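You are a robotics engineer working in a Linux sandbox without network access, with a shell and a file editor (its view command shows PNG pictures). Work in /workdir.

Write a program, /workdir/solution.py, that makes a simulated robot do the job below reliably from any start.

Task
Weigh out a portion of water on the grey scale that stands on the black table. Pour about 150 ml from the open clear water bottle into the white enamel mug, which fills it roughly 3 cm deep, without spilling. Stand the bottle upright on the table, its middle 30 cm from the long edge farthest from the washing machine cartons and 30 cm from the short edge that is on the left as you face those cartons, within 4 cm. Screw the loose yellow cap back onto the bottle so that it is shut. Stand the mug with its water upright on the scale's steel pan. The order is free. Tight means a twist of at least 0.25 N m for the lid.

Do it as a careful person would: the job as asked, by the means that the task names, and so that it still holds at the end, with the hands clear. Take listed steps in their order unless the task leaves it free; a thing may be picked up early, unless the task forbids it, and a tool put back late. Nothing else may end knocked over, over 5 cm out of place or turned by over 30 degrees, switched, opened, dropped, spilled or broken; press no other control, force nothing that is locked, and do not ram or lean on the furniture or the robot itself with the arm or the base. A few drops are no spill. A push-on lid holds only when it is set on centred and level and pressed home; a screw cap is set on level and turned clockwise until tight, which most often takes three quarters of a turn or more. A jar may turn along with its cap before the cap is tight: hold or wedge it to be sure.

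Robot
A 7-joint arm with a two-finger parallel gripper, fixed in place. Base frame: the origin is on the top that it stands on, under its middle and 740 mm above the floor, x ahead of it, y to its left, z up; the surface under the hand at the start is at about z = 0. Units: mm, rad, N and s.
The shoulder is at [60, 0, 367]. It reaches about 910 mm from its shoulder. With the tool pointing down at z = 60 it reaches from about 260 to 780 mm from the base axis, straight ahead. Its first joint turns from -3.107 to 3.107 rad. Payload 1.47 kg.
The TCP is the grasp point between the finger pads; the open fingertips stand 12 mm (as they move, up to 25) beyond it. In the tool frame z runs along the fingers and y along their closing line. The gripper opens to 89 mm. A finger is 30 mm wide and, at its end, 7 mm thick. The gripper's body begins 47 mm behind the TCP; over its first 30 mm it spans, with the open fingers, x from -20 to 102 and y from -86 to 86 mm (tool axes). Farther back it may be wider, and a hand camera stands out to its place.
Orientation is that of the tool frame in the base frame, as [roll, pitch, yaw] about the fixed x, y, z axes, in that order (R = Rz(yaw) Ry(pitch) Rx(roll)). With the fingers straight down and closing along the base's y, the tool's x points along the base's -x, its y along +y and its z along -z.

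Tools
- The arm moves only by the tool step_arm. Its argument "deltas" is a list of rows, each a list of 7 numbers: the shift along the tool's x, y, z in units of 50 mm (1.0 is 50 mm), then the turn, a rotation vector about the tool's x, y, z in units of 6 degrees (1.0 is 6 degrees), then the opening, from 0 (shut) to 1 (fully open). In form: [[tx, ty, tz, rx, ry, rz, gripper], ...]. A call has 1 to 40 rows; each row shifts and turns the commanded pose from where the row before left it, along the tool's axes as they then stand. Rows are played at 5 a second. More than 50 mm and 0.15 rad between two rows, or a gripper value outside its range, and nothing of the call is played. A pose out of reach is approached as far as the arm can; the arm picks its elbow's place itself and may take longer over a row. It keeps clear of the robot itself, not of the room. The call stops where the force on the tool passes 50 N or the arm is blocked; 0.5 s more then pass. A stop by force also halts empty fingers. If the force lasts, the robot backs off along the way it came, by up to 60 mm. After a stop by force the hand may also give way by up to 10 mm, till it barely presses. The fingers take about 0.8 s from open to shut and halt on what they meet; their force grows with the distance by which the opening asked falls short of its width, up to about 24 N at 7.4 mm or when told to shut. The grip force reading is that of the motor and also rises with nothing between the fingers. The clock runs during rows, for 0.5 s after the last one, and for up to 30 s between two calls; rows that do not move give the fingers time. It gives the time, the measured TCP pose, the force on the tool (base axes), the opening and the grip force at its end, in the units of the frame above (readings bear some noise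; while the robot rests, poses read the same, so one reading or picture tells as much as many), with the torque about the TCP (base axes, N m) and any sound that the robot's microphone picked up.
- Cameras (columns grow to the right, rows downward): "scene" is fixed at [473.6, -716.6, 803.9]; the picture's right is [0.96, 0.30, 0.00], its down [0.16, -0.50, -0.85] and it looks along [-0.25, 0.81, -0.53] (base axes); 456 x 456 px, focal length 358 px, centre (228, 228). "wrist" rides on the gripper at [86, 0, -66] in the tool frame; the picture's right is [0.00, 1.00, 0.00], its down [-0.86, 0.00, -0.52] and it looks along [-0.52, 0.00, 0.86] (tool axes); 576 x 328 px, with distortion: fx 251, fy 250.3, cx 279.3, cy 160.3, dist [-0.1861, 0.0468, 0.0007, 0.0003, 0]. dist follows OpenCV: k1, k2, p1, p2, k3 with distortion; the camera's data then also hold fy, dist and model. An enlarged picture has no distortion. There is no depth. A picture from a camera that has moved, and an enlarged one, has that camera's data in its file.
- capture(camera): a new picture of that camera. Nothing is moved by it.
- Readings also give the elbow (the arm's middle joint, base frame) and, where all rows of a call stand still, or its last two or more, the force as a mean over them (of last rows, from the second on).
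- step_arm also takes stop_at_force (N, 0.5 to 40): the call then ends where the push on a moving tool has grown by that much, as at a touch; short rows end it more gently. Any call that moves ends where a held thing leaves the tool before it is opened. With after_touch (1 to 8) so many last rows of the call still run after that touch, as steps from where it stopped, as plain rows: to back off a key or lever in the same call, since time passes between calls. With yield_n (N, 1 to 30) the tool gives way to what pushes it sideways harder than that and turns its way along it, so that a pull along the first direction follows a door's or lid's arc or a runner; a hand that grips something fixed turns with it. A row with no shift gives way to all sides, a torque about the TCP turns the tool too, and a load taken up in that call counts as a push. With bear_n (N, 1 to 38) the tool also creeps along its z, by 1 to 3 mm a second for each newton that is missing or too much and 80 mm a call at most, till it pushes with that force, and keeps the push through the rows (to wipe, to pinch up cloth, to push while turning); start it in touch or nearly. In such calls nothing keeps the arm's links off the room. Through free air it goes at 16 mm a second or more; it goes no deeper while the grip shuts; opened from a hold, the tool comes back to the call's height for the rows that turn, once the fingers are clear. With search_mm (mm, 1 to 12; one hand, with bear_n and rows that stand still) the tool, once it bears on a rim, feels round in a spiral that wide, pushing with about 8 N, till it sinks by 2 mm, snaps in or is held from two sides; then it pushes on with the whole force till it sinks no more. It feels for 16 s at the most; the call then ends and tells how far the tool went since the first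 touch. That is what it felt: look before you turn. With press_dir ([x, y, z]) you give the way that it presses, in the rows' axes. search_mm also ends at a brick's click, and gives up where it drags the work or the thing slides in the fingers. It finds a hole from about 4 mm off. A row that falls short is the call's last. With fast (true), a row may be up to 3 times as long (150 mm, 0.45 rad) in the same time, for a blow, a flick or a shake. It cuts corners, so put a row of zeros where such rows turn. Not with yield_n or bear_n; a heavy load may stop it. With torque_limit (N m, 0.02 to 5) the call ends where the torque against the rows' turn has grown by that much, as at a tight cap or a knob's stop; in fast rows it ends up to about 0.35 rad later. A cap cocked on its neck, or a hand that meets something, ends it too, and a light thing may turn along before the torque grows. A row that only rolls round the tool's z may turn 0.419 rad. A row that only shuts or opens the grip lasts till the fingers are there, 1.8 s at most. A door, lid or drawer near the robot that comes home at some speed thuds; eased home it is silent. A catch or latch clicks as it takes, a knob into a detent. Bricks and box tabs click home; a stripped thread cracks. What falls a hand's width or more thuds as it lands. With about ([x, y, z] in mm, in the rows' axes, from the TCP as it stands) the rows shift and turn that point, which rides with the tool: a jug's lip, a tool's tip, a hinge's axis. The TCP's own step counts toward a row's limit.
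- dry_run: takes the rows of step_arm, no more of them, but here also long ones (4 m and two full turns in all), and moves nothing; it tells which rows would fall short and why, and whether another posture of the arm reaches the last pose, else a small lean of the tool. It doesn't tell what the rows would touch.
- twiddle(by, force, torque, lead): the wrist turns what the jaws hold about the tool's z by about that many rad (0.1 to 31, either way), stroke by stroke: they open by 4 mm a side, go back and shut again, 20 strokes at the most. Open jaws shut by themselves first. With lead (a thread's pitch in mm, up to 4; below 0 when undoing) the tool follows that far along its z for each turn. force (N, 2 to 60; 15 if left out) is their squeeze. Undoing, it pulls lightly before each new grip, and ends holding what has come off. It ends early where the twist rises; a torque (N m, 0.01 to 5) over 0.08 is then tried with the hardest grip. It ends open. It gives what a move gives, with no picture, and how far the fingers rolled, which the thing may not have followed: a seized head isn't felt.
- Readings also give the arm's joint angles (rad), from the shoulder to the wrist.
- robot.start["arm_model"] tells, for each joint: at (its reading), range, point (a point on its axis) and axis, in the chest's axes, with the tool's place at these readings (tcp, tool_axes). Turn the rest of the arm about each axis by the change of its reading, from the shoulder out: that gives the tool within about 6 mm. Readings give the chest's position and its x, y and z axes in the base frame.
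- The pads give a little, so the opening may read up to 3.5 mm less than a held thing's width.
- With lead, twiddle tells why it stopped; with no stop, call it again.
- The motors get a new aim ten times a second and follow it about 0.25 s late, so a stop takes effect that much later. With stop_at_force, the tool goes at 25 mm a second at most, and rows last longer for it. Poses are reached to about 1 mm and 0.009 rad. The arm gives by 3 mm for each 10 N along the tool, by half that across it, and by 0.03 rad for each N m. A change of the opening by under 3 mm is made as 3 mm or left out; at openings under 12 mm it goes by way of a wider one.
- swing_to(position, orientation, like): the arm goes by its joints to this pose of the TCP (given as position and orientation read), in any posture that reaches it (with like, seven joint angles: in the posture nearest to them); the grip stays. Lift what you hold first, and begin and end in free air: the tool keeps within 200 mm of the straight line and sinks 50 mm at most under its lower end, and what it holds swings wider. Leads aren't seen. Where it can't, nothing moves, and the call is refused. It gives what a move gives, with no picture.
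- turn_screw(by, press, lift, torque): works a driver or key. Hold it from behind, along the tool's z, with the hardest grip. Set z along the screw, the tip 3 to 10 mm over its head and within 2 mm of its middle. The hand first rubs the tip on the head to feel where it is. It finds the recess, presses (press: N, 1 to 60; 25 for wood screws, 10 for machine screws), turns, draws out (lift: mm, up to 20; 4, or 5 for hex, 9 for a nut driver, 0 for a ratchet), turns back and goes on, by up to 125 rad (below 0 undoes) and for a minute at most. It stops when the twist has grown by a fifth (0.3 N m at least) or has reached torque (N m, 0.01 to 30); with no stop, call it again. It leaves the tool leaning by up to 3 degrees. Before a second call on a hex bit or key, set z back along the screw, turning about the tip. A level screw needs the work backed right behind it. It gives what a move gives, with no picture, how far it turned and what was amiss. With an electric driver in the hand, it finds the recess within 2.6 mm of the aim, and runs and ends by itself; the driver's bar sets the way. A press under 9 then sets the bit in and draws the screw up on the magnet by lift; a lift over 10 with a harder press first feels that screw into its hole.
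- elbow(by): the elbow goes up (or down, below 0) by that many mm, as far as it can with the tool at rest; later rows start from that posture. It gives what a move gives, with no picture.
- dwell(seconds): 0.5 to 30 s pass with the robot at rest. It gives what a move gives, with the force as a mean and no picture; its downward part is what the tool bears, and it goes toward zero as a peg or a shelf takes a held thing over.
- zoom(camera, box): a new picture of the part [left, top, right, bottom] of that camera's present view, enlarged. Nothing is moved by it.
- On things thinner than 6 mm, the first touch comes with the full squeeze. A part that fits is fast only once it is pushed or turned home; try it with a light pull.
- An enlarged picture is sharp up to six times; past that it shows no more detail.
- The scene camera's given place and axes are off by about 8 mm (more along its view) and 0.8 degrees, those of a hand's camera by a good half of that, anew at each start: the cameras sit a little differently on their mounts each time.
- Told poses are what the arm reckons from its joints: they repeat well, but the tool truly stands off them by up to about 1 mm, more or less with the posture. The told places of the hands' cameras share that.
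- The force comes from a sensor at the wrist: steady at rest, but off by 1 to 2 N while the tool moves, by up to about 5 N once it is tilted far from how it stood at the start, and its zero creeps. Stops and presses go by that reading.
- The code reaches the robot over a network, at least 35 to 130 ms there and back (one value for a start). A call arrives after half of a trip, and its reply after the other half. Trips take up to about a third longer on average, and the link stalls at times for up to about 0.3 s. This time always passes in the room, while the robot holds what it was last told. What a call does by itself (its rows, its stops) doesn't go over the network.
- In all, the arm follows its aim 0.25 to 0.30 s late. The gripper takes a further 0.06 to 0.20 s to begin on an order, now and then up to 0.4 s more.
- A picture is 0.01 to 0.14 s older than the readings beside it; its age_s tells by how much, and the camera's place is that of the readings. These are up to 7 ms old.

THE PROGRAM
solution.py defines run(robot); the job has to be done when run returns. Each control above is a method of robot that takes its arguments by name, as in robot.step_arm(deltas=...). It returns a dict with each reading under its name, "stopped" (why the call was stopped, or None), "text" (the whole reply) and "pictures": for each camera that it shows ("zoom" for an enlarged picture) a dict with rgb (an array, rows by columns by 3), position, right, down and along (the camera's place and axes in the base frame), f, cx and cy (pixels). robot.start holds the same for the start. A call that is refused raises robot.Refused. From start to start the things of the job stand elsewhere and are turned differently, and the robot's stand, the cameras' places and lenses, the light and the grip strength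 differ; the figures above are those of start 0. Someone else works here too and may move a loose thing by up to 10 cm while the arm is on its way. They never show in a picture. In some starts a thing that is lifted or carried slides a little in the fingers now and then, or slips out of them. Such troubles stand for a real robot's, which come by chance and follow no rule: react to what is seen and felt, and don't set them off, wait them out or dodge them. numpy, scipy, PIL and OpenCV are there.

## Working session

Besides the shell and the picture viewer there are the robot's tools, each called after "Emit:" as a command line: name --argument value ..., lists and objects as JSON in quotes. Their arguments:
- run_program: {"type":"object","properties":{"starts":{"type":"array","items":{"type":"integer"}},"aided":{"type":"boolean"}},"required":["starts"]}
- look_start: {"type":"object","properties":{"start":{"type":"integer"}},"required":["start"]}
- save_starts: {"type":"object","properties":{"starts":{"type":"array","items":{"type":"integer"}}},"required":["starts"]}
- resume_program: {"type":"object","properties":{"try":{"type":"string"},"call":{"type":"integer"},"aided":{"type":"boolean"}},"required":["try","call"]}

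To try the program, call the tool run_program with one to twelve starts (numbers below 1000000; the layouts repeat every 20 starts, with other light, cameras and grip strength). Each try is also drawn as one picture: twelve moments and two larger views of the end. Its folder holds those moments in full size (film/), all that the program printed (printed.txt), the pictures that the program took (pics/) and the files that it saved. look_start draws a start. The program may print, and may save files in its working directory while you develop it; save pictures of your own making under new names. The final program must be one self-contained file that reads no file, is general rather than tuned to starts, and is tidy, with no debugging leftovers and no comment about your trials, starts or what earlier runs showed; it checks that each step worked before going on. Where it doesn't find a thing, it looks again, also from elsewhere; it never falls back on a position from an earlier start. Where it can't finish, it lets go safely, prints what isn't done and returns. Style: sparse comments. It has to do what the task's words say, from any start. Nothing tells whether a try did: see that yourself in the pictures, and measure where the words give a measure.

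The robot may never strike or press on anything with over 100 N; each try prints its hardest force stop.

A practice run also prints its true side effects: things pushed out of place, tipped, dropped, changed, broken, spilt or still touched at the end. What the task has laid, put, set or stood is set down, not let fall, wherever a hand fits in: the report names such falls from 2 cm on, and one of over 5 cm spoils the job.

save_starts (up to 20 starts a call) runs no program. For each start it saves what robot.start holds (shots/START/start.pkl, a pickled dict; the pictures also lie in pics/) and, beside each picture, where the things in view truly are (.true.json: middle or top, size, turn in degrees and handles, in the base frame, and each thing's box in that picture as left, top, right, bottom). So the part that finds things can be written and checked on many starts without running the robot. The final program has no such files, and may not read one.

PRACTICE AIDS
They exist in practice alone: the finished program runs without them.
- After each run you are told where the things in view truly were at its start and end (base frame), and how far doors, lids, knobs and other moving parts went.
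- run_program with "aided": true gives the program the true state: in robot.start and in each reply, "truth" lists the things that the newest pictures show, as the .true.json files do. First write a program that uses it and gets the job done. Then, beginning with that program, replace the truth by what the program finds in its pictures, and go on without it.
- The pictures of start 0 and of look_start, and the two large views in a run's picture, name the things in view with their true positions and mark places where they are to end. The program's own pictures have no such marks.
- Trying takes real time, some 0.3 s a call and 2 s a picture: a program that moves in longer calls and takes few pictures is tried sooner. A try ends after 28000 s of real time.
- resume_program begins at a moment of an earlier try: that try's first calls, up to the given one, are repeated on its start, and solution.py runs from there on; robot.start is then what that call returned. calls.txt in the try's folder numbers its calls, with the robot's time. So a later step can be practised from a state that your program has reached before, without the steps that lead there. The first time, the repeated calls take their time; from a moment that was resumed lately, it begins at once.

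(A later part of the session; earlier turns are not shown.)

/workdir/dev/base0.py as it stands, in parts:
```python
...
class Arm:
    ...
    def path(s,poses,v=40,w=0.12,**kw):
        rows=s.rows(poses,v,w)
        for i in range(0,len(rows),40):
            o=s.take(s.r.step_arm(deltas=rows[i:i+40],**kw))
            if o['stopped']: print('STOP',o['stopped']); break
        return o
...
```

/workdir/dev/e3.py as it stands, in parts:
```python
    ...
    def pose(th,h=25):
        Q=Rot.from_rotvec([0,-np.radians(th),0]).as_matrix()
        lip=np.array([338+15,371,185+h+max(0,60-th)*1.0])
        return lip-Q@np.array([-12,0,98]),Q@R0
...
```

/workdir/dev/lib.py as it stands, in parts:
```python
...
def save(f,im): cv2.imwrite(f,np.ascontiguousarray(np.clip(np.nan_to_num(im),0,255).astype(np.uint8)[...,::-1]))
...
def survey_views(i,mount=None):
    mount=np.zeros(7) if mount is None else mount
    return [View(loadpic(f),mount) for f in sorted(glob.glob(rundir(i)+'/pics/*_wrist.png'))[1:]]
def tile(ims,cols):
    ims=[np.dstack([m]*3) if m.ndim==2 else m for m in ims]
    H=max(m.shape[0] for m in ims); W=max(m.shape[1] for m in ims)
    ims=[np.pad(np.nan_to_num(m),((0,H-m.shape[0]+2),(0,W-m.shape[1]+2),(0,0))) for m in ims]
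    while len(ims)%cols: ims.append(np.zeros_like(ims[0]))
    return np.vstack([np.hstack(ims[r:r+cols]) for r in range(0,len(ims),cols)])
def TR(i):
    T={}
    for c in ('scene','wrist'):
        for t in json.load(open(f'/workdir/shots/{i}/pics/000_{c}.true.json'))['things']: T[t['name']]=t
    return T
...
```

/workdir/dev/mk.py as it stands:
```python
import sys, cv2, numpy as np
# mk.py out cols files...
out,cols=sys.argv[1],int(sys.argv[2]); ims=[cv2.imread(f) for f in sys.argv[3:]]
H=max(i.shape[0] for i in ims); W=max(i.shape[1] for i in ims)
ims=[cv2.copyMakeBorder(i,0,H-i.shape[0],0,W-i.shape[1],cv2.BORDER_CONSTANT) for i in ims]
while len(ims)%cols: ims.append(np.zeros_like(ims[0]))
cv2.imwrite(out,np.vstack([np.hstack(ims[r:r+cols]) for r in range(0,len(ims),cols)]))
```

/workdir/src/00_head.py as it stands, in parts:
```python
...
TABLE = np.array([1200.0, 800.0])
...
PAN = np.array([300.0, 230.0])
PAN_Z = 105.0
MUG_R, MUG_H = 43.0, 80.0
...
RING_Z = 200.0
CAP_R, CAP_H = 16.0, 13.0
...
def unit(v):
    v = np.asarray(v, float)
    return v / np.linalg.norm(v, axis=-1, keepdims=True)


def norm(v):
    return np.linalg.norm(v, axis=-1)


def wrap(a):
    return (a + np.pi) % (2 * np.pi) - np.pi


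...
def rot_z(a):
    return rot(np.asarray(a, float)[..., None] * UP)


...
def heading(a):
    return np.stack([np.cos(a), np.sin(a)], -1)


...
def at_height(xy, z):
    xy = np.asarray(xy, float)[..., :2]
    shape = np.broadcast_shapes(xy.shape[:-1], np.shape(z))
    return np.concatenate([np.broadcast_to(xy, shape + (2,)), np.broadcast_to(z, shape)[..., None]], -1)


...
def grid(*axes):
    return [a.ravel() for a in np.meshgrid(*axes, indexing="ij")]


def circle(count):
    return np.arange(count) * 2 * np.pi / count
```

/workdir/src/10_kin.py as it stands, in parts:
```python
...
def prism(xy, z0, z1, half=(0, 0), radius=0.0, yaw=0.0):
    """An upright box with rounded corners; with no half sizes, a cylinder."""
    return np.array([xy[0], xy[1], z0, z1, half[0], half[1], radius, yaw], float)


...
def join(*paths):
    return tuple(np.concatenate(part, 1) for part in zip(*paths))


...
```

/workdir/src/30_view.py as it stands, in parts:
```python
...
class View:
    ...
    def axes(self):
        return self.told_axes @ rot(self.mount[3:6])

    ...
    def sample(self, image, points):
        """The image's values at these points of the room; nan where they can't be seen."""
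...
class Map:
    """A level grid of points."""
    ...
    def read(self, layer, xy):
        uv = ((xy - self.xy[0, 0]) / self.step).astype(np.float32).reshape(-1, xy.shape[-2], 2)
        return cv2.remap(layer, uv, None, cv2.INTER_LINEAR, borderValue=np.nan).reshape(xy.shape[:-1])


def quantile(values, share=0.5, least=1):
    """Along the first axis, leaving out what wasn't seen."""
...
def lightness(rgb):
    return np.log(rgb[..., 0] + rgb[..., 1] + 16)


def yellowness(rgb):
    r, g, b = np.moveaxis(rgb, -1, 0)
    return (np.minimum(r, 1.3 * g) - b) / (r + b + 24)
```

View /workdir/dev/v.png

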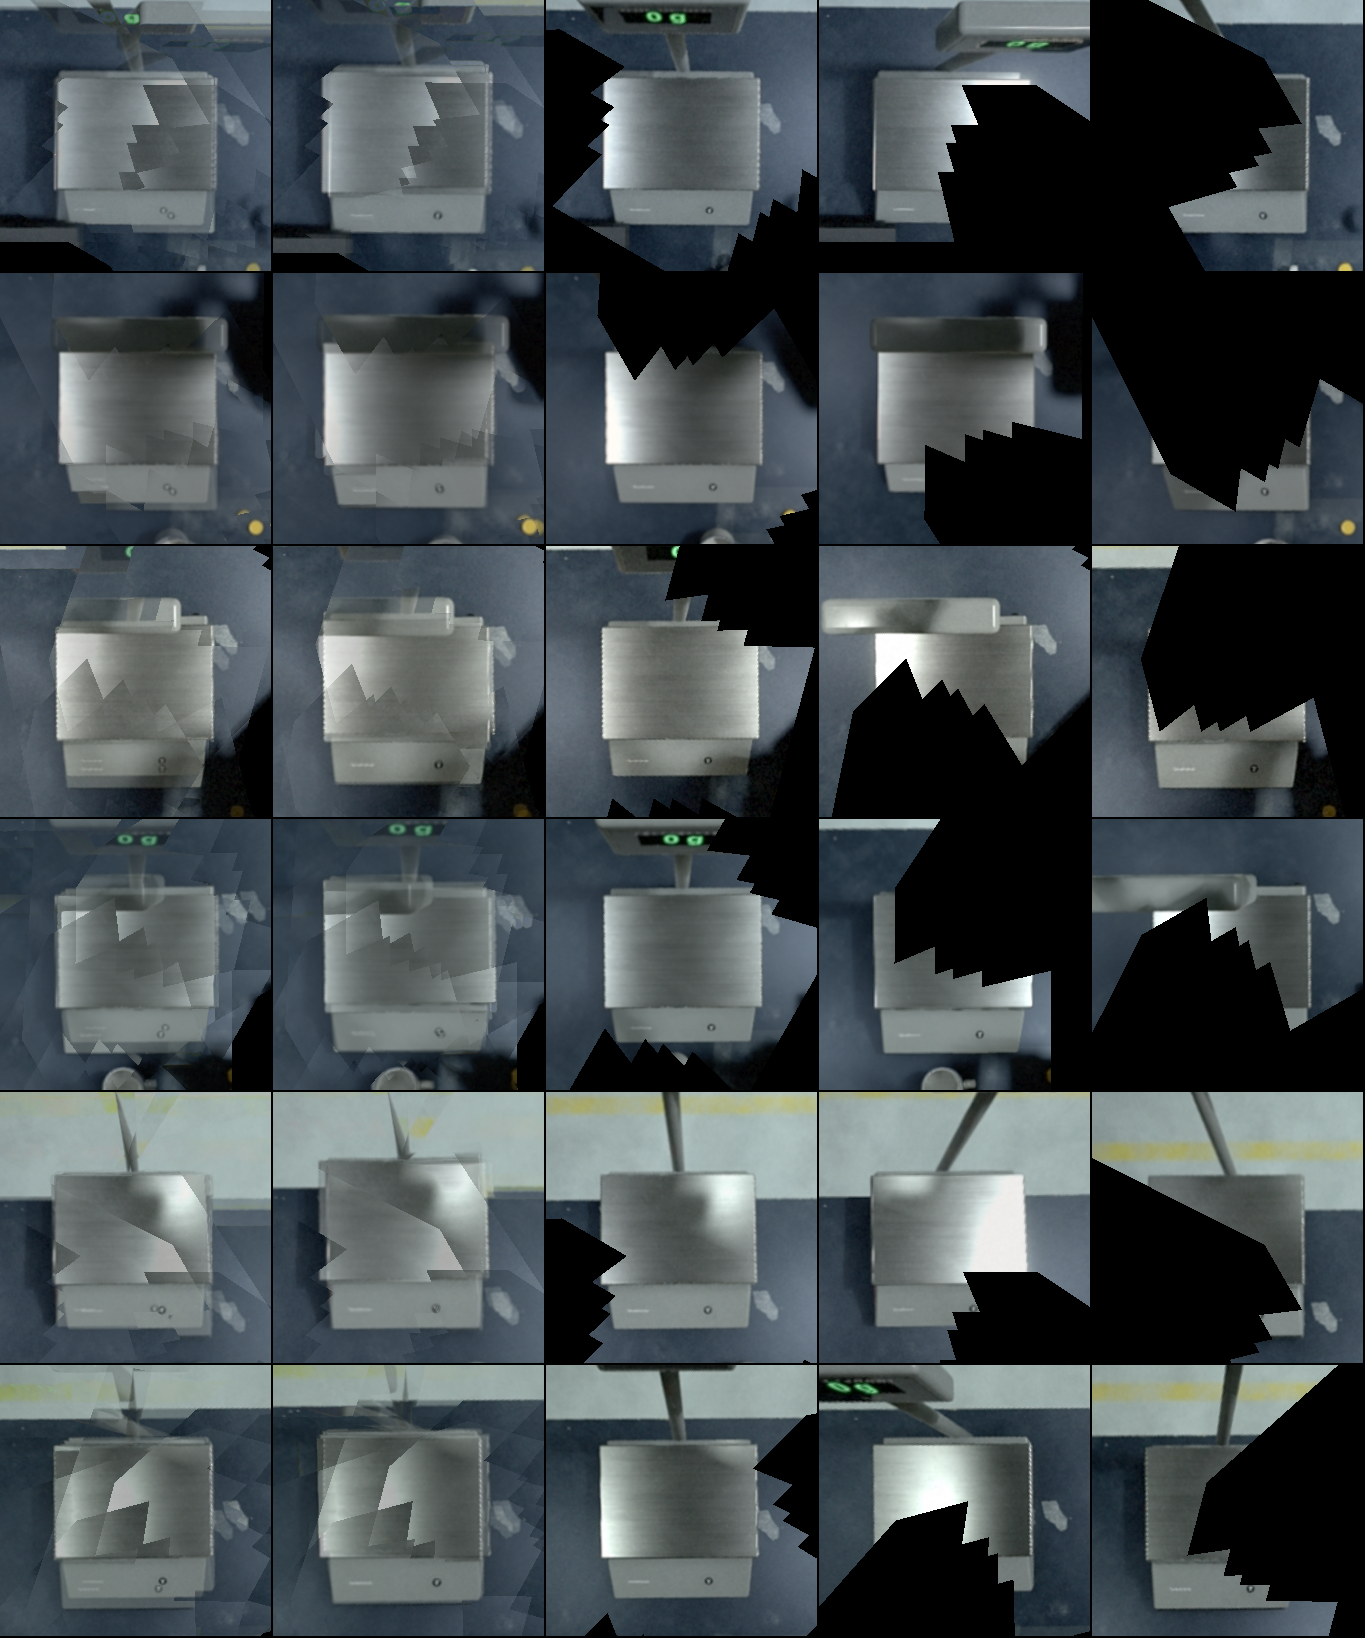

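```bash
cd /workdir && cat > src/31_find.py <<'EOF'


# ---------------------------------------------------------------- finding things

def greenness(rgb):
    r, g, b = np.moveaxis(rgb, -1, 0)
    return np.maximum(g - np.maximum(r, b) - 20, 0) / 60


def table_tone(rgb):
    return lightness(rgb) - 2 * np.log((rgb[..., 2] + 8) / (rgb[..., 1] + 8))


def blur(layer, sigma):
    return cv2.GaussianBlur(np.nan_to_num(layer).astype(np.float32), (0, 0), sigma)


def slopes(area, views, channel, z):
    """The direction in which the channel rises, as far as the views agree on it at that height."""
    slope = np.stack(np.gradient(area.layers(views, channel, z), axis=(2, 1)), -1)
    slope /= norm(slope)[..., None] + 0.12
    return blur(np.nansum(slope, 0) / (np.isfinite(slope).sum(0) + 0.7), 1.0)


def edge(a, b):
    """Points from a to b, with the normal that points to the left."""
    a, b = np.array(a, float), np.array(b, float)
    points = np.linspace(a, b, int(norm(b - a) / 4))
    return np.hstack([points, np.tile(unit([a[1] - b[1], b[0] - a[0]]), (len(points), 1))])


def match(area, parts, yaws, allowed=True):
    """The pose (x, y, yaw) at which outlines agree best with their fields of slopes, and the agreement."""
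    best = -np.inf, None
    for yaw in yaws:
        R, total = rot_z(yaw)[:2, :2], 0
        for field, outline in parts:
            cell = np.round(outline[:, :2] @ R.T / area.step).astype(int)
            reach = np.abs(cell).max()
            kernel = np.zeros((2 * reach + 1, 2 * reach + 1, field.shape[2]), np.float32)
            weight = outline[:, 2:] @ R.T if field.shape[2] == 2 else outline[:, 2:]
            np.add.at(kernel, (cell[:, 1] + reach, cell[:, 0] + reach), weight)
            for k in range(field.shape[2]):
                total = total + cv2.filter2D(field[..., k], -1, kernel[..., k], borderType=cv2.BORDER_CONSTANT)
        total = np.where(allowed, total, -np.inf)
        if total.max() > best[0]:
            best = total.max(), np.r_[area.xy.reshape(-1, 2)[total.argmax()], yaw]
    return best[1], best[0] / sum(len(outline) for _, outline in parts)


def to_base(pose, xy):
    return pose[:2] + np.asarray(xy, float) @ rot_z(pose[2])[:2, :2].T


def to_local(pose, xy):
    return (np.asarray(xy, float)[..., :2] - pose[:2]) @ rot_z(pose[2])[:2, :2]


def on_table(table, xy, inset=0.0):
    return np.all(np.abs(to_local(table, xy)) < TABLE / 2 - inset, -1)


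def find_table(views):
    """The table's pose: its y points away from the cartons, so its x points to the left as one faces them."""
    area = Map((150, 0), 1350, 7)
    x, y = TABLE / 2
    corners = [(x, y), (x, -y), (-x, -y), (-x, y)]
    outline = np.vstack([edge(corners[k - 1], corners[k]) for k in range(4)])
    parts = [(slopes(area, views, table_tone, 0), outline)]
    table, _ = match(area, parts, np.radians(np.arange(0, 180, 1.5)), norm(area.xy) < 750)
    table, score = match(area, parts, table[2] + np.radians(np.arange(-1.2, 1.3, 0.3)), norm(area.xy - table[:2]) < 40)
    brown = []
    for side in (-1, 1):
        points = at_height(to_base(table, np.stack(grid(np.arange(-600, 601, 30), side * np.arange(850, 1051, 50)), -1)), 0)
        seen = quantile(np.array([view.sample(yellowness(view.rgb), points) for view in views]))
        brown.append(np.sum(seen > 0.1) / (np.isfinite(seen).sum() + 10))
    if score < 0.08 or abs(brown[0] - brown[1]) < 0.25:
        return None
    return table + [0, 0, np.pi * (brown[1] > brown[0])]


def find_scale(views, table):
    """The pose of the pan's middle; its y points toward the display."""
    pan = np.vstack([edge((157, -110), (157, 110)), edge((150, 120), (-150, 120)), edge((-157, 110), (-157, -110))])
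    apron = np.vstack([edge((-157, -120), (-157, -198)), edge((-155, -200), (155, -200)), edge((157, -198), (157, -120))])
    text = np.stack([np.linspace(-30, 30, 15), np.full(15, 120), np.full(15, 10)], -1)
    scale = np.r_[table[:2], 0]
    for half, step, yaws in ((800, 7, np.arange(0, 360, 3)), (300, 3, np.arange(-3, 3.1, 0.75))):
        area = Map(scale, half, step)
        green = blur(np.minimum(quantile(area.layers(views, greenness, DISPLAY_Z), 1), 1), 20 / step)
        parts = [(slopes(area, views, lightness, PAN_Z), pan), (slopes(area, views, lightness, 48), apron),
                 (green[..., None], text)]
        scale, score = match(area, parts, scale[2] + np.radians(yaws), on_table(table, area.xy))
    return scale if score > 0.12 else None


def band_mean(layers, step, r0, r1, angle=0.0, spread=np.pi):
    """For each cell, the mean over a sector of a ring around it."""
    offset = Map((0, 0), r1, step).xy
    inside = (norm(offset) >= r0) & (norm(offset) <= r1)
    inside &= np.abs(wrap(np.arctan2(offset[..., 1], offset[..., 0]) - angle)) <= spread
    kernel = (inside / inside.sum()).astype(np.float32)
    means = []
    for layer in layers:
        total, share = (cv2.filter2D(np.float32(a), -1, kernel, borderType=cv2.BORDER_CONSTANT)
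                        for a in (np.nan_to_num(layer), np.isfinite(layer)))
        means.append(np.where(share > 0.6, total / np.maximum(share, 0.6), np.nan))
    return np.array(means)


class Round:
    """A kind of round thing: the colour that marks it, the rings in and around it, and its outline."""

    def __init__(self, name, channel, radius, low, high, inner, outer, least):
        self.name, self.channel, self.radius, self.low, self.high = name, channel, radius, low, high
        self.inner, self.outer, self.least = inner, outer, least
        self.z = (low + high) / 2

    def candidates(self, views, area, allowed, base=0.0):
        """Likely places with their scores, best first."""
        layers = area.layers(views, self.channel, base + self.z)
        contrast = [band_mean(layers, area.step, *self.inner, a, np.pi / 6) -
                    band_mean(layers, area.step, *self.outer, a, np.pi / 6) for a in circle(6)]
        score = quantile(quantile(np.array(contrast), 0.2, 5), 0.5, min(2, len(views)))
        score = np.where(allowed, np.nan_to_num(score), 0)
        found = []
        while len(found) < 4 and score.max() > self.least:
            found.append((area.xy.reshape(-1, 2)[score.argmax()], score.max()))
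            score[norm(area.xy - found[-1][0]) < 50] = 0
        return found


CAP = Round("cap", yellowness, CAP_R, 0, CAP_H, (3, 12), (23, 32), 0.08)
RING = Round("bottle", yellowness, CAP_R, RING_Z - 2, RING_Z + 2, (12, 18), (22, 30), 0.02)
MUG = Round("mug", lightness, MUG_R, MUG_H - 1, MUG_H - 1, (28, 38), (45, 54), 0.1)
EOF
sed -i 's/^PAN_Z = 105.0/PAN_Z = 105.0\nDISPLAY_Z = 370.0/' src/00_head.py
cat > dev/truth.py <<'EOF'
def truth_table(i):
    T=TR(i)['shop scale pan']; return T
EOF
cat > dev/t7.py <<'EOF'
exec(open('/workdir/dev/lib.py').read())
out={}
for i in map(int,sys.argv[1:]):
    V=survey_views(i); T=TR(i); t=time.time()
    tb=find_table(V); t1=time.time()
    sc=find_scale(V,tb); t2=time.time()
    P=T['shop scale pan']
    print(i,'table',tb[:2],np.degrees(tb[2]).round(1),'goal',to_base(tb,(300,100)).round(),'scale err',None if sc is None else ((sc[:2]-P['top'][:2]).round(),np.degrees(wrap(sc[2]-np.radians(P['yaw']))).round(1)),'t',round(t1-t,1),round(t2-t1,1))
    area=Map(tb,720,3); ok=on_table(tb,area.xy,10)
    for K,n in ((CAP,'lid'),(RING,'water bottle'),(MUG,'enamel mug')):
        t=time.time(); c=K.candidates(V,area,ok)
        tr=np.array(T[n]['centre'][:2]) if n in T else to_base(tb,(240,-180))
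        print('   ',K.name,[(int(norm(x-tr)),round(float(s),2)) for x,s in c],round(time.time()-t,1),end='')
    print()
EOF
(python dev/t7.py 0 1 2 3 4 5 6 7 8 9 > /tmp/a.txt &  python dev/t7.py 10 11 12 13 14 15 16 17 18 19 > /tmp/b.txt; wait); cat /tmp/a.txt /tmp/b.txt | sed 's/np.float64//g; s/array//g'
```

```text
0 table [248. 301.] -0.6 goal [549. 398.] scale err (([4., 6.]), (-0.8)) t 2.6 2.9
    cap [(4, 0.62)] 2.3    bottle [(8, 0.08), (174, 0.05), (190, 0.04), (440, 0.04)] 2.8    mug [(8, 0.41), (179, 0.32), (285, 0.13), (48, 0.12)] 2.9
1 table [199. 301.] -0.3 goal [500. 399.] scale err (([-4.,  3.]), (0.0)) t 2.7 2.7
    cap [(2, 0.68), (308, 0.1), (240, 0.08)] 1.9    bottle [(4, 0.16), (205, 0.06), (753, 0.05), (684, 0.04)] 2.3    mug [(23, 0.47), (169, 0.33), (654, 0.2), (257, 0.15)] 2.9
2 table [ 255. -441.] 89.7 goal [ 157. -140.] scale err (([0., 5.]), (0.8)) t 3.0 2.4
    cap [(10, 0.17), (349, 0.1), (143, 0.09), (831, 0.09)] 1.7    bottle [(888, 0.05), (309, 0.05), (957, 0.05), (951, 0.05)] 2.2    mug [(14, 0.59), (535, 0.34), (492, 0.31), (557, 0.26)] 2.7
3 table [248. 252.] 0.0 goal [548. 352.] scale err (([1., 5.]), (0.0)) t 2.9 2.5
    cap [(3, 0.66), (199, 0.1), (307, 0.09)] 2.0    bottle [(197, 0.06), (420, 0.03), (272, 0.02)] 2.6    mug [(7, 0.27), (226, 0.27), (263, 0.16), (62, 0.14)] 3.0
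4 table [199. 301.] 0.0 goal [499. 401.] scale err (([-1.,  4.]), (0.0)) t 2.7 2.5
    cap [(4, 0.67), (305, 0.1), (181, 0.09)] 1.7    bottle [(153, 0.07), (56, 0.04), (438, 0.03), (236, 0.03)] 2.3    mug [(24, 0.42), (358, 0.32), (760, 0.19), (430, 0.15)] 3.7
5 table [ 290. -343.] 135.0 goal [   7. -202.] scale err (([1., 0.]), (0.0)) t 3.3 3.3
    cap [(2, 0.5), (367, 0.12)] 1.9    bottle [(5, 0.18), (763, 0.05), (739, 0.04), (641, 0.03)] 2.4    mug [(19, 0.86), (450, 0.29), (431, 0.24), (501, 0.22)] 3.0
6 table [248. 252.] 359.4 goal [549. 349.] scale err (([11.,  8.]), (-1.5)) t 2.5 2.3
    cap [(10, 0.61)] 1.9    bottle [(4, 0.12), (206, 0.06), (80, 0.04), (171, 0.03)] 2.4    mug [(222, 0.25), (7, 0.15), (409, 0.14), (304, 0.12)] 2.8
7 table [ 500. -147.] 134.1 goal [219.  -1.] scale err (([-3., -7.]), (-2.3)) t 3.0 2.5
    cap [(7, 0.58), (363, 0.09), (845, 0.08), (721, 0.08)] 1.8    bottle [(5, 0.23), (136, 0.05), (77, 0.04), (691, 0.04)] 2.3    mug [(145, 0.38), (629, 0.35), (677, 0.3), (642, 0.26)] 3.2
8 table [255. 441.] 90.3 goal [153. 740.] scale err (([-1., -5.]), (0.8)) t 2.7 2.9
    cap [(5, 0.58), (717, 0.17), (664, 0.15), (647, 0.12)] 1.8    bottle [(3, 0.21), (837, 0.06), (546, 0.06), (575, 0.05)] 2.5    mug [(11, 0.63), (494, 0.42), (137, 0.25), (444, 0.19)] 2.7
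9 table [ 451. -147.] 180.3 goal [ 152. -249.] scale err (([ -2., -11.]), (0.0)) t 3.0 2.7
    cap [(135, 0.12), (314, 0.1), (850, 0.08)] 1.8    bottle [(876, 0.06), (67, 0.04), (530, 0.04), (551, 0.03)] 2.2    mug [(15, 1.13), (93, 0.33), (449, 0.26), (498, 0.25)] 3.0
10 table [248. 294.] 359.4 goal [549. 391.] scale err (([5., 0.]), (-1.5)) t 3.4 3.5
    cap [(5, 0.63), (315, 0.08), (241, 0.08)] 2.2    bottle [(327, 0.06), (63, 0.04), (367, 0.03), (220, 0.03)] 2.8    mug [(156, 0.27), (323, 0.13), (124, 0.13)] 3.8
11 table [192. 294.] 0.6 goal [491. 397.] scale err (([-4.,  0.]), (-0.8)) t 3.1 2.7
    cap [(3, 0.64), (84, 0.1), (310, 0.08)] 2.0    bottle [(5, 0.23), (74, 0.09), (334, 0.04), (185, 0.02)] 2.5    mug [(350, 0.33), (199, 0.13), (215, 0.12), (441, 0.11)] 2.7
12 table [241. 301.] 0.3 goal [540. 403.] scale err (([-9.,  0.]), (0.0)) t 2.6 2.5
    cap [(7, 0.62), (311, 0.08)] 1.8    bottle [(10, 0.11), (242, 0.06), (376, 0.04), (435, 0.03)] 2.3    mug [(16, 0.47), (329, 0.15)] 3.0
13 table [ 500. -147.] 133.8 goal [220.   0.] scale err (([ 2., -6.]), (-0.8)) t 2.8 3.5
    cap [(6, 0.58), (141, 0.1), (844, 0.09)] 2.5    bottle [(5, 0.22), (235, 0.06), (944, 0.05), (936, 0.05)] 2.6    mug [(32, 0.49), (529, 0.24), (441, 0.23), (467, 0.23)] 3.6
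14 table [241. 238.] 0.3 goal [540. 340.] scale err (([2., 2.]), (0.0)) t 2.4 2.4
    cap [(9, 0.6)] 1.6    bottle [(8, 0.12), (223, 0.06), (359, 0.03), (315, 0.03)] 2.9    mug [(260, 0.33), (18, 0.26), (463, 0.15), (350, 0.14)] 3.1
15 table [ 493. -133.] 135.0 goal [210.   8.] scale err (([0., 0.]), (0.0)) t 2.6 3.0
    cap [(9, 0.6), (177, 0.13), (352, 0.12), (257, 0.09)] 1.9    bottle [(53, 0.07), (150, 0.05), (749, 0.04), (759, 0.04)] 2.2    mug [(479, 0.27), (420, 0.26), (414, 0.22), (235, 0.19)] 2.7
16 table [ 500. -140.] 134.1 goal [219.   6.] scale err (([ 4., -4.]), (0.0)) t 2.5 2.4
    cap [(9, 0.57), (288, 0.1)] 1.6    bottle [(403, 0.06), (1081, 0.06), (982, 0.05), (896, 0.05)] 2.6    mug [(512, 0.43), (401, 0.29), (432, 0.26), (247, 0.24)] 3.1
17 table [493.  77.] 225.9 goal [ 356. -208.] scale err (([4., 0.]), (0.8)) t 2.5 2.5
    cap [(841, 0.09), (313, 0.09)] 1.7    bottle [(964, 0.06), (63, 0.03), (826, 0.03), (857, 0.03)] 3.1    mug [(13, 1.0), (590, 0.52), (450, 0.33), (226, 0.19)] 2.7
18 table [ 290. -350.] 135.0 goal [   7. -209.] scale err (([1., 1.]), (0.8)) t 2.6 2.4
    cap [(9, 0.49), (130, 0.1), (363, 0.1)] 1.8    bottle [(846, 0.08), (811, 0.04), (66, 0.04), (70, 0.03)] 2.2    mug [(13, 0.7), (465, 0.3), (464, 0.24), (516, 0.19)] 2.6
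19 table [241. 245.] 0.3 goal [540. 347.] scale err (([-8.,  1.]), (0.0)) t 3.0 2.6
    cap [(4, 0.63), (214, 0.1), (311, 0.08)] 1.7    bottle [(7, 0.1), (237, 0.06), (370, 0.03), (329, 0.03)] 2.2    mug [(15, 0.55), (211, 0.21), (229, 0.14), (131, 0.1)] 2.7
```

```bash
cd /workdir && cat > dev/t6.py <<'EOF'
exec(open('/workdir/dev/lib.py').read())
ims=[]
for i in (2,3,4,7,10,11,15,16,18):
    V=survey_views(i); T=TR(i)
    for n,z,h in (('water bottle',200,70),('enamel mug',79,90)):
        M=Map(T[n]['centre'],h,h/68)
        L=M.layers(V,lambda x:x,z); k=np.isfinite(L[...,0]).mean((1,2)); o=np.argsort(-k)[:5]
        ims+= [255*(m[::-1]/255)**.7 for m in [quantile(L),*L[o]]]
save('dev/v.png',tile(ims,12))
EOF
python dev/t6.py
```

```text
(no output)
```

View /workdir/dev/v.png

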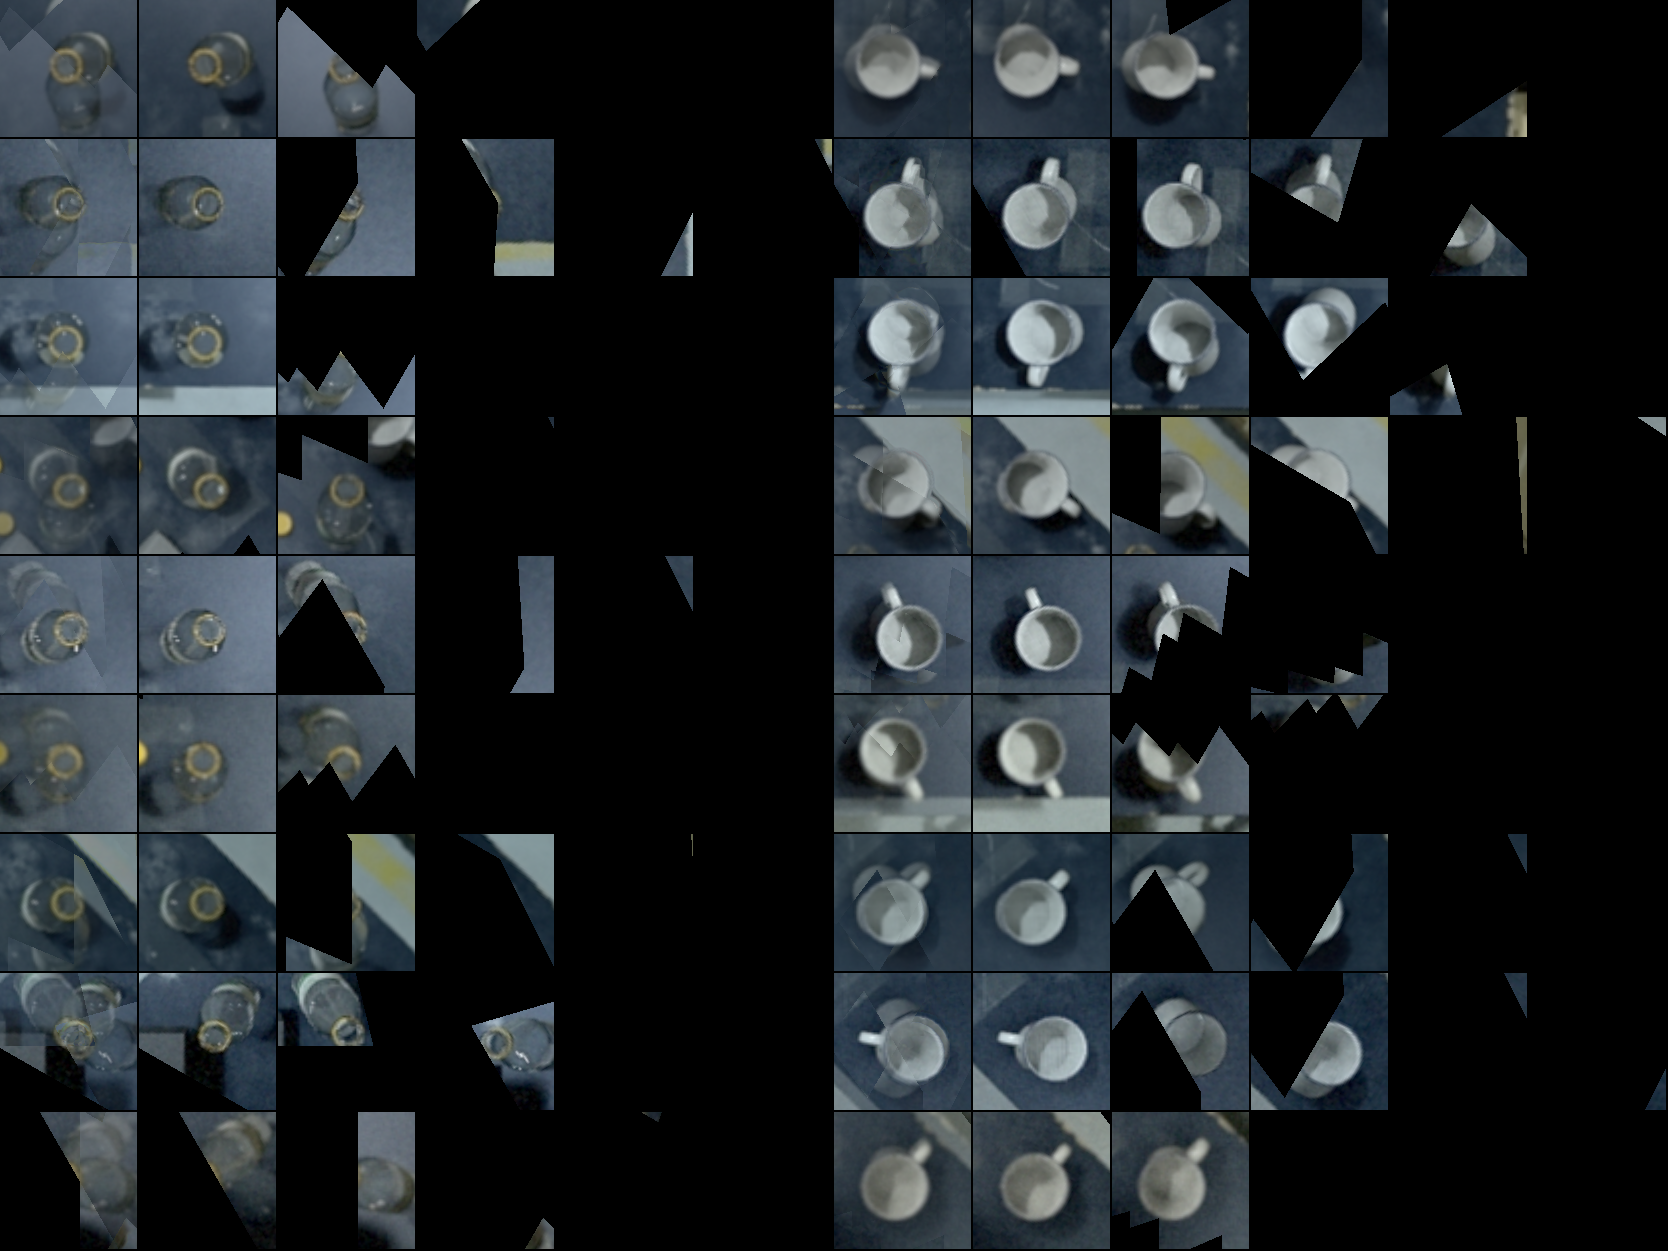

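```bash
cd /workdir && python dev/mk.py dev/v.png 3 runs/003_start0/pics/00{1,5}_zoom.png runs/003_start0/pics/0{04,09,12}_wrist.png runs/013_start0/pics/0{06,13,24,30}_zoom.png; ls runs/014_start0/pics runs/015_start0/pics | tr '\n' ' '
```

```text
runs/014_start0/pics: 057_wrist.json 057_wrist.png 062_wrist.json 062_wrist.png 067_wrist.json 067_wrist.png 072_wrist.json 072_wrist.png 076_zoom.json 076_zoom.png 078_wrist.json 078_wrist.png 082_zoom.json 082_zoom.png 084_wrist.json 084_wrist.png 088_zoom.json 088_zoom.png 090_wrist.json 090_wrist.png 093_zoom.json 093_zoom.png 096_wrist.json 096_wrist.png 099_zoom.json 099_zoom.png 101_wrist.json 101_wrist.png 105_zoom.json 105_zoom.png 107_wrist.json 107_wrist.png 111_zoom.json 111_zoom.png 113_wrist.json 113_wrist.png 116_zoom.json 116_zoom.png 119_wrist.json 119_wrist.png 126_wrist.json 126_wrist.png  runs/015_start0/pics: 000_scene.json 000_scene.png 000_wrist.json 000_wrist.png 052_wrist.json 052_wrist.png 056_wrist.json 056_wrist.png 061_wrist.json 061_wrist.png 062_zoom.json 062_zoom.png 065_zoom.json 065_zoom.png 068_zoom.json 068_zoom.png 070_zoom.json 070_zoom.png 
```

View /workdir/dev/v.png

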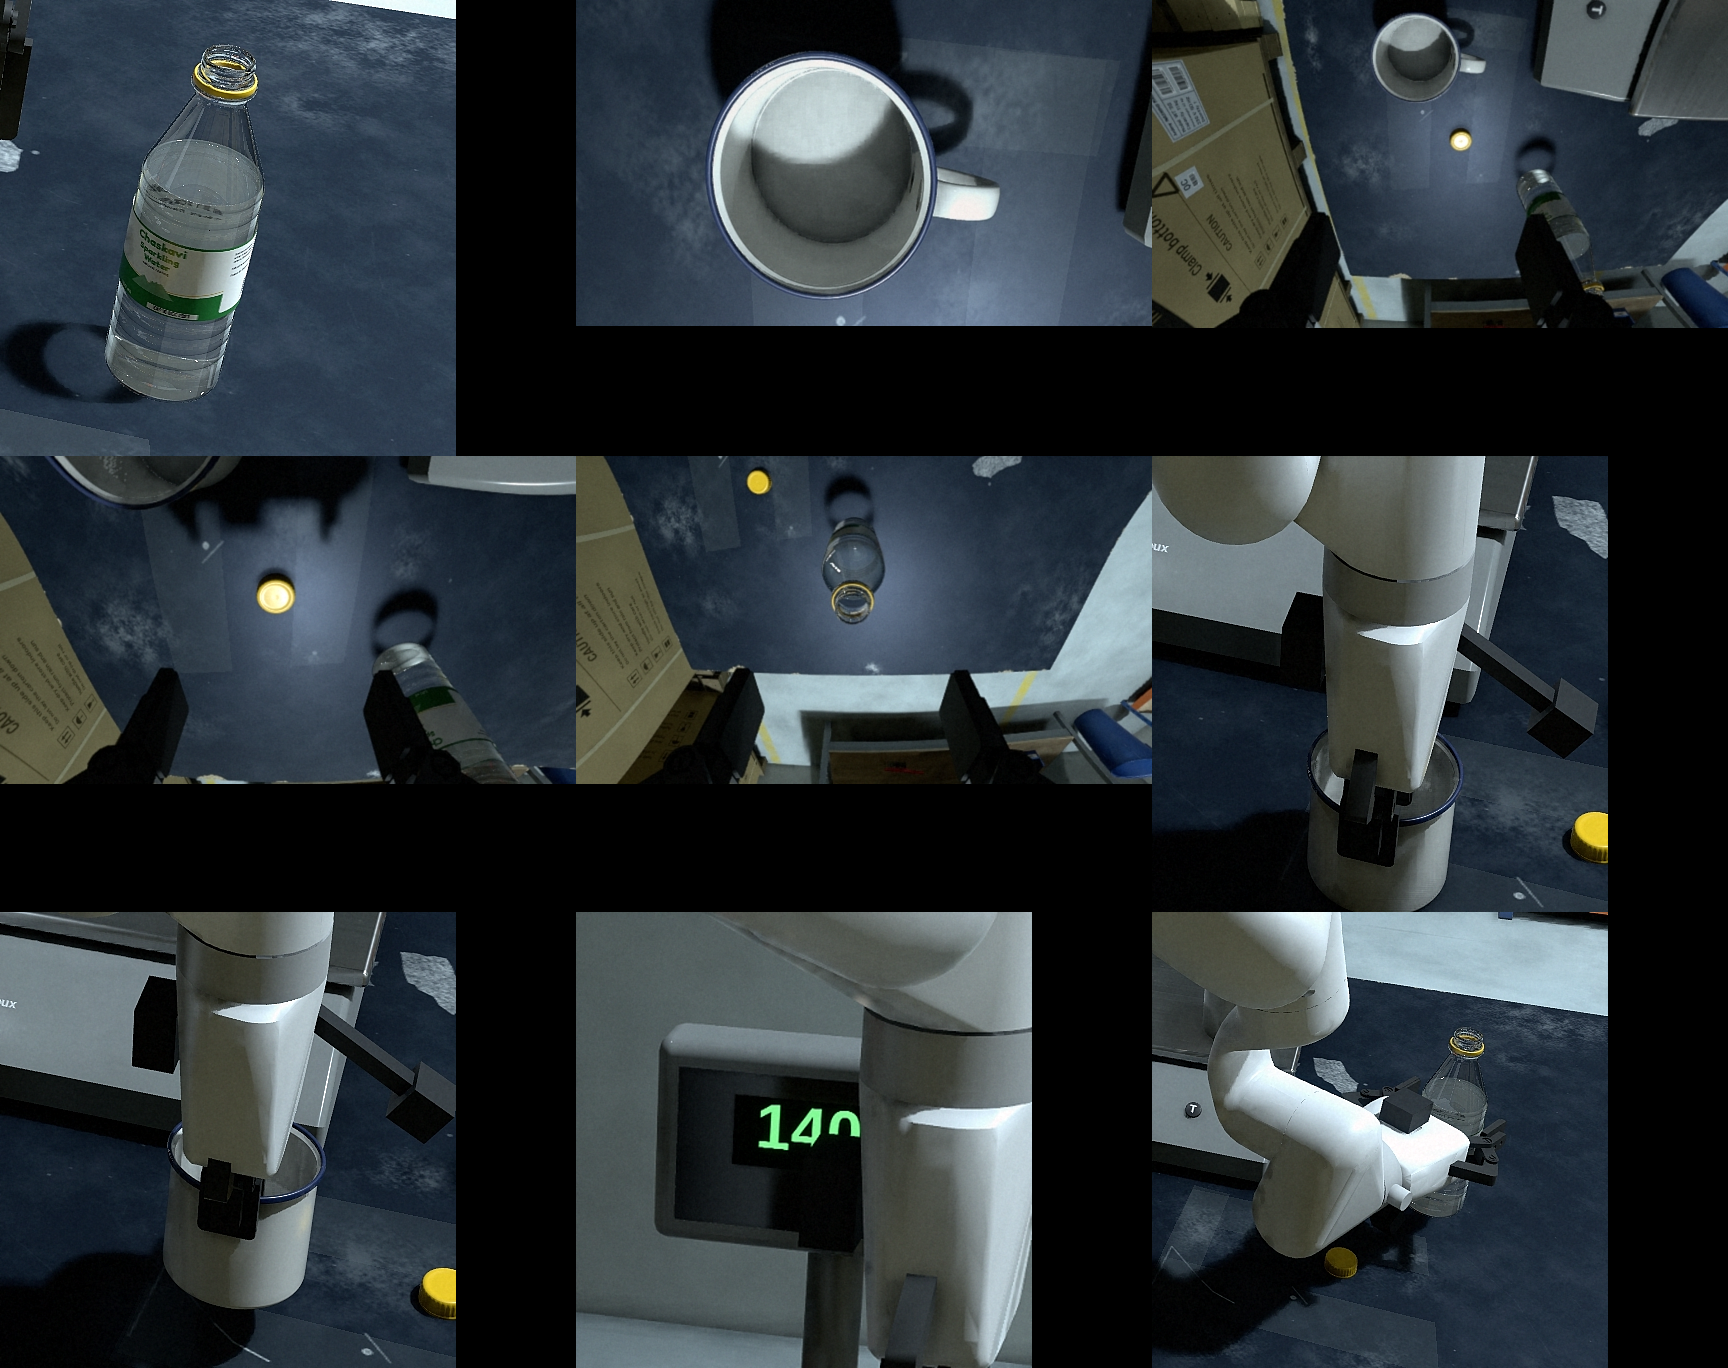

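```bash
cd /workdir && python - <<'EOF'
s=open('src/31_find.py').read()
s=s[:s.index('def band_mean')]
s=s.replace('''def slopes(area, views, channel, z):
    """The direction in which the channel rises, as far as the views agree on it at that height."""
    slope = np.stack(np.gradient(area.layers(views, channel, z), axis=(2, 1)), -1)
    slope /= norm(slope)[..., None] + 0.12
    return blur(np.nansum(slope, 0) / (np.isfinite(slope).sum(0) + 0.7), 1.0)
''','''def directions(layers):
    slope = np.stack(np.gradient(layers, axis=(2, 1)), -1)
    return slope / (norm(slope)[..., None] + 0.12)


def correlate(field, kernel):
    return cv2.filter2D(np.float32(field), -1, np.float32(kernel), borderType=cv2.BORDER_CONSTANT)


def slopes(area, views, channel, z):
    """The direction in which the channel rises, as far as the views agree on it at that height."""
    slope = directions(area.layers(views, channel, z))
    return blur(np.nansum(slope, 0) / (np.isfinite(slope).sum(0) + 0.7), 1.0)
''')
s=s.replace('''            for k in range(field.shape[2]):
                total = total + cv2.filter2D(field[..., k], -1, kernel[..., k], borderType=cv2.BORDER_CONSTANT)
''','''            total = total + sum(correlate(field[..., k], kernel[..., k]) for k in range(field.shape[2]))
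''')
s=s.replace("seen > 0.1)","seen > 0.3)")
s+='''def find_clutter(views, table, known):
    """Prisms over the coloured things on the table that are no part of the job."""
    area = Map(table, 740, 5)
    warm = quantile(area.layers(views, yellowness, 45)) > 0.2
    warm &= on_table(table, area.xy, 15) & np.all([norm(area.xy - xy) > 75 for xy in known], 0)
    warm = cv2.morphologyEx(np.uint8(warm), cv2.MORPH_OPEN, np.ones((3, 3)))
    count, labels = cv2.connectedComponents(cv2.dilate(warm, np.ones((9, 9))))
    shapes = []
    for k in range(1, count):
        if warm[labels == k].sum() > 40:
            centre, size, angle = cv2.minAreaRect(np.float32(area.xy[labels == k]))
            shapes.append(prism(centre, 0, 125, np.array(size) / 2, 12, np.radians(angle)))
    return shapes


class Round:
    """A kind of round thing. Its channel falls at its radius, from low to high above what it stands on."""

    def __init__(self, name, channel, radius, low, high, hole=None):
        self.name, self.channel, self.radius, self.low, self.high, self.hole = name, channel, radius, low, high, hole
        self.z = (low + high) / 2

    def candidates(self, views, area, allowed, base=0.0, slack=0.0):
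        """Likely places with their scores, best first."""
        offset = Map((0, 0), self.radius + 8, area.step).xy
        r = norm(offset) + 1e-6
        band = np.exp(-((r - self.radius) / 2.5) ** 2)
        weight = band / band.sum()
        if self.hole:
            inner = np.exp(-((r - self.hole) / 2.0) ** 2)
            weight = 0.6 * weight - 0.4 * inner / inner.sum()
        kernel = -offset / r[..., None] * weight[..., None]
        reach = np.ones((2 * round(slack / area.step) + 1,) * 2)
        total, count = 0, 0
        for view in views:
            slope = directions(area.layers([view], self.channel, base + self.z))[0]
            seen = correlate(np.isfinite(slope[..., 0]), np.abs(weight))
            slope = np.nan_to_num(slope)
            score = correlate(slope[..., 0], kernel[..., 0]) + correlate(slope[..., 1], kernel[..., 1])
            total, count = total + cv2.dilate(score, reach) + 0.1 * score, count + seen
        score = np.where(allowed, total / (count + 0.4), 0)
        found = []
        while len(found) < 4 and score.max() > 0.12:
            found.append((area.xy.reshape(-1, 2)[score.argmax()], score.max()))
            score[norm(area.xy - found[-1][0]) < 50] = 0
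        return found

    def fit(self, view, centre, axes=np.eye(3), share=0.5):
        """The middle of the outline near this point, in the plane of the first two axes; None if it isn't there."""
        image = cv2.GaussianBlur(self.channel(view.rgb), (0, 0), 1.0)
        ways = heading(circle(90))
        out = ways @ axes[:, :2].T
        radius = self.radius
        for span, gate in ((5.0, 1.2), (2.5, 0.6), (1.5, 0.45)):
            gate *= max(1, self.radius / 25)
            near = np.sum(out * (view.position - centre - radius * out), 1) > 0
            rim = centre + np.where(near, -1, 1)[:, None] * (self.high - self.low) / 2 * axes[:, 2]
            steps = np.arange(-span, span + 0.01, 0.1) + radius
            profile = view.sample(image, rim[:, None] + out[:, None] * steps[:, None])
            fall = np.nan_to_num(profile[:, :-8] - profile[:, 8:], nan=-1)
            edge_at = steps[4:-4][fall.argmax(1)]
            usable = (fall.max(1) > 0.04) & np.isfinite(profile).all(1)
            if usable.mean() < share:
                return None
            terms = np.hstack([ways, np.ones((90, 1))])[usable]
            solution = least_squares(lambda x: np.r_[terms @ x - edge_at[usable], 0.5 * (x[2] - self.radius)],
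                                     [0, 0, radius], loss="cauchy", f_scale=gate / 2).x
            agreeing = np.sum(np.abs(terms @ solution - edge_at[usable]) < gate) / 90
            centre, radius = centre + axes[:, :2] @ solution[:2], solution[2]
        self.last = radius, agreeing
        return centre if agreeing >= share and abs(radius / self.radius - 1) < 0.1 else None


CAP = Round("cap", yellowness, CAP_R, 0, CAP_H)
RING = Round("bottle", yellowness, CAP_R, RING_Z - 2, RING_Z + 2, hole=12)
MUG = Round("mug", lightness, MUG_R - 3, MUG_H - 1, MUG_H - 1)
'''
open('src/31_find.py','w').write(s)
s=open('src/30_view.py').read()
s=s.replace("return (np.minimum(r, 1.3 * g) - b) / (r + b + 24)","return 3 * (np.minimum(r, 1.3 * g) - b) / (r + b + 24)")
open('src/30_view.py','w').write(s)
EOF
cat > dev/t7.py <<'EOF'
exec(open('/workdir/dev/lib.py').read())
import os
for i in map(int,sys.argv[1:]):
    V=survey_views(i); T=TR(i); t=time.time()
    f=f'/tmp/tb{i}.pkl'
    if not os.path.exists(f): tb=find_table(V); pickle.dump((tb,find_scale(V,tb)),open(f,'wb'))
    tb,sc=pickle.load(open(f,'rb'))
    area=Map(tb,720,2.5); ok=on_table(tb,area.xy,10)&~np.all(np.abs(to_local(sc,area.xy)-[0,-30])<[160,170],-1)
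    print(i,end=''); kn=[]
    for K,n in ((CAP,'lid'),(RING,'water bottle'),(MUG,'enamel mug')):
        t=time.time(); c=K.candidates(V,area,ok,slack=5)
        tr=np.array(T[n]['centre'][:2]) if n in T else to_base(tb,(240,-180)); kn.append(tr)
        print('  ',K.name,' '.join(f'{int(norm(x-tr))}:{s:.2f}' for x,s in c[:3]),end='')
    print(' clutter',[np.r_[to_local(tb,s[:2]),s[4:6]].round().tolist() for s in find_clutter(V,tb,kn)])
EOF
(python dev/t7.py 0 1 2 3 4 5 6 7 8 9 > /tmp/a.txt &  python dev/t7.py 10 11 12 13 14 15 16 17 18 19 > /tmp/b.txt; wait); cat /tmp/a.txt /tmp/b.txt | sed 's/\.0\b//g'
```

```text
0   cap 1:0.68 309:0.26 360:0.25   bottle 1:0.46 665:0.13 362:0.13   mug 14:0.41 286:0.32 333:0.25 clutter []
1   cap 2:0.69 309:0.29 208:0.25   bottle 0:0.47 561:0.15 339:0.14   mug 17:0.33 202:0.29 66:0.21 clutter []
2   cap 11:0.74 843:0.35 654:0.32   bottle 3:0.49 124:0.14 892:0.13   mug 15:0.34 598:0.31 509:0.28 clutter [[-500, -46, 282, 115]]
3   cap 2:0.67 289:0.29 363:0.28   bottle 7:0.52 344:0.16 603:0.15   mug 22:0.34 216:0.34 263:0.28 clutter []
4   cap 6:0.68 309:0.28 362:0.28   bottle 4:0.36 511:0.16 219:0.12   mug 18:0.36 315:0.34 358:0.27 clutter []
5   cap 5:0.73 657:0.32 249:0.32   bottle 3:0.45 184:0.18 783:0.14   mug 526:0.36 17:0.36 162:0.27 clutter [[-576, 233, 52, 52], [-479, -95, 226, 133]]
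6   cap 5:0.65 99:0.25 152:0.25   bottle 3:0.42 754:0.13 697:0.12   mug 447:0.33 10:0.25 507:0.23 clutter []
7   cap 7:0.66 452:0.33 723:0.31   bottle 6:0.45 355:0.14 752:0.14   mug 501:0.32 139:0.31 714:0.28 clutter [[-472, -158, 191, 116]]
8   cap 7:0.75 701:0.42 694:0.34   bottle 2:0.46 890:0.18 601:0.16   mug 467:0.32 500:0.31 378:0.31 clutter [[-474, -132, 192, 88]]
9   cap 13:0.69 140:0.30 674:0.30   bottle 5:0.37 73:0.22 132:0.20   mug 19:0.42 367:0.40 249:0.39 clutter [[-488, -79, 105, 238]]
10   cap 5:0.68 916:0.39 827:0.37   bottle 7:0.43 939:0.21 895:0.16   mug 345:0.34 19:0.25 681:0.24 clutter []
11   cap 5:0.65 359:0.27 258:0.25   bottle 5:0.45 136:0.13   mug 464:0.29 17:0.28 618:0.25 clutter []
12   cap 7:0.67 784:0.41 851:0.34   bottle 9:0.40 928:0.19 1022:0.16   mug 326:0.34 21:0.25 374:0.24 clutter [[-534, 230, 70, 32]]
13   cap 3:0.66 471:0.40 312:0.32   bottle 4:0.44 191:0.15 181:0.15   mug 25:0.47 560:0.32 516:0.26 clutter [[-477, -134, 192, 115]]
14   cap 16:0.62 361:0.29 316:0.25   bottle 5:0.42 213:0.13 649:0.12   mug 481:0.33 563:0.32 519:0.30 clutter []
15   cap 12:0.68 301:0.36 181:0.34   bottle 5:0.45 373:0.15 733:0.14   mug 19:0.45 233:0.37 554:0.31 clutter [[-484, -45, 190, 112]]
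16   cap 10:0.68 467:0.45 297:0.42   bottle 7:0.51 96:0.18 399:0.17   mug 19:0.50 579:0.32 517:0.25 clutter [[-473, -136, 190, 110]]
17   cap 3:0.63 352:0.34 666:0.30   bottle 6:0.44 327:0.19 57:0.15   mug 11:0.37 582:0.26 413:0.24 clutter [[-481, 4, 108, 211]]
18   cap 15:0.67 64:0.33 653:0.30   bottle 4:0.31 117:0.18 81:0.17   mug 523:0.36 19:0.33 170:0.26 clutter [[-477, -4, 318, 134]]
19   cap 4:0.66 786:0.29 216:0.26   bottle 9:0.41 936:0.14 621:0.13   mug 22:0.36 168:0.35 217:0.24 clutter []
```

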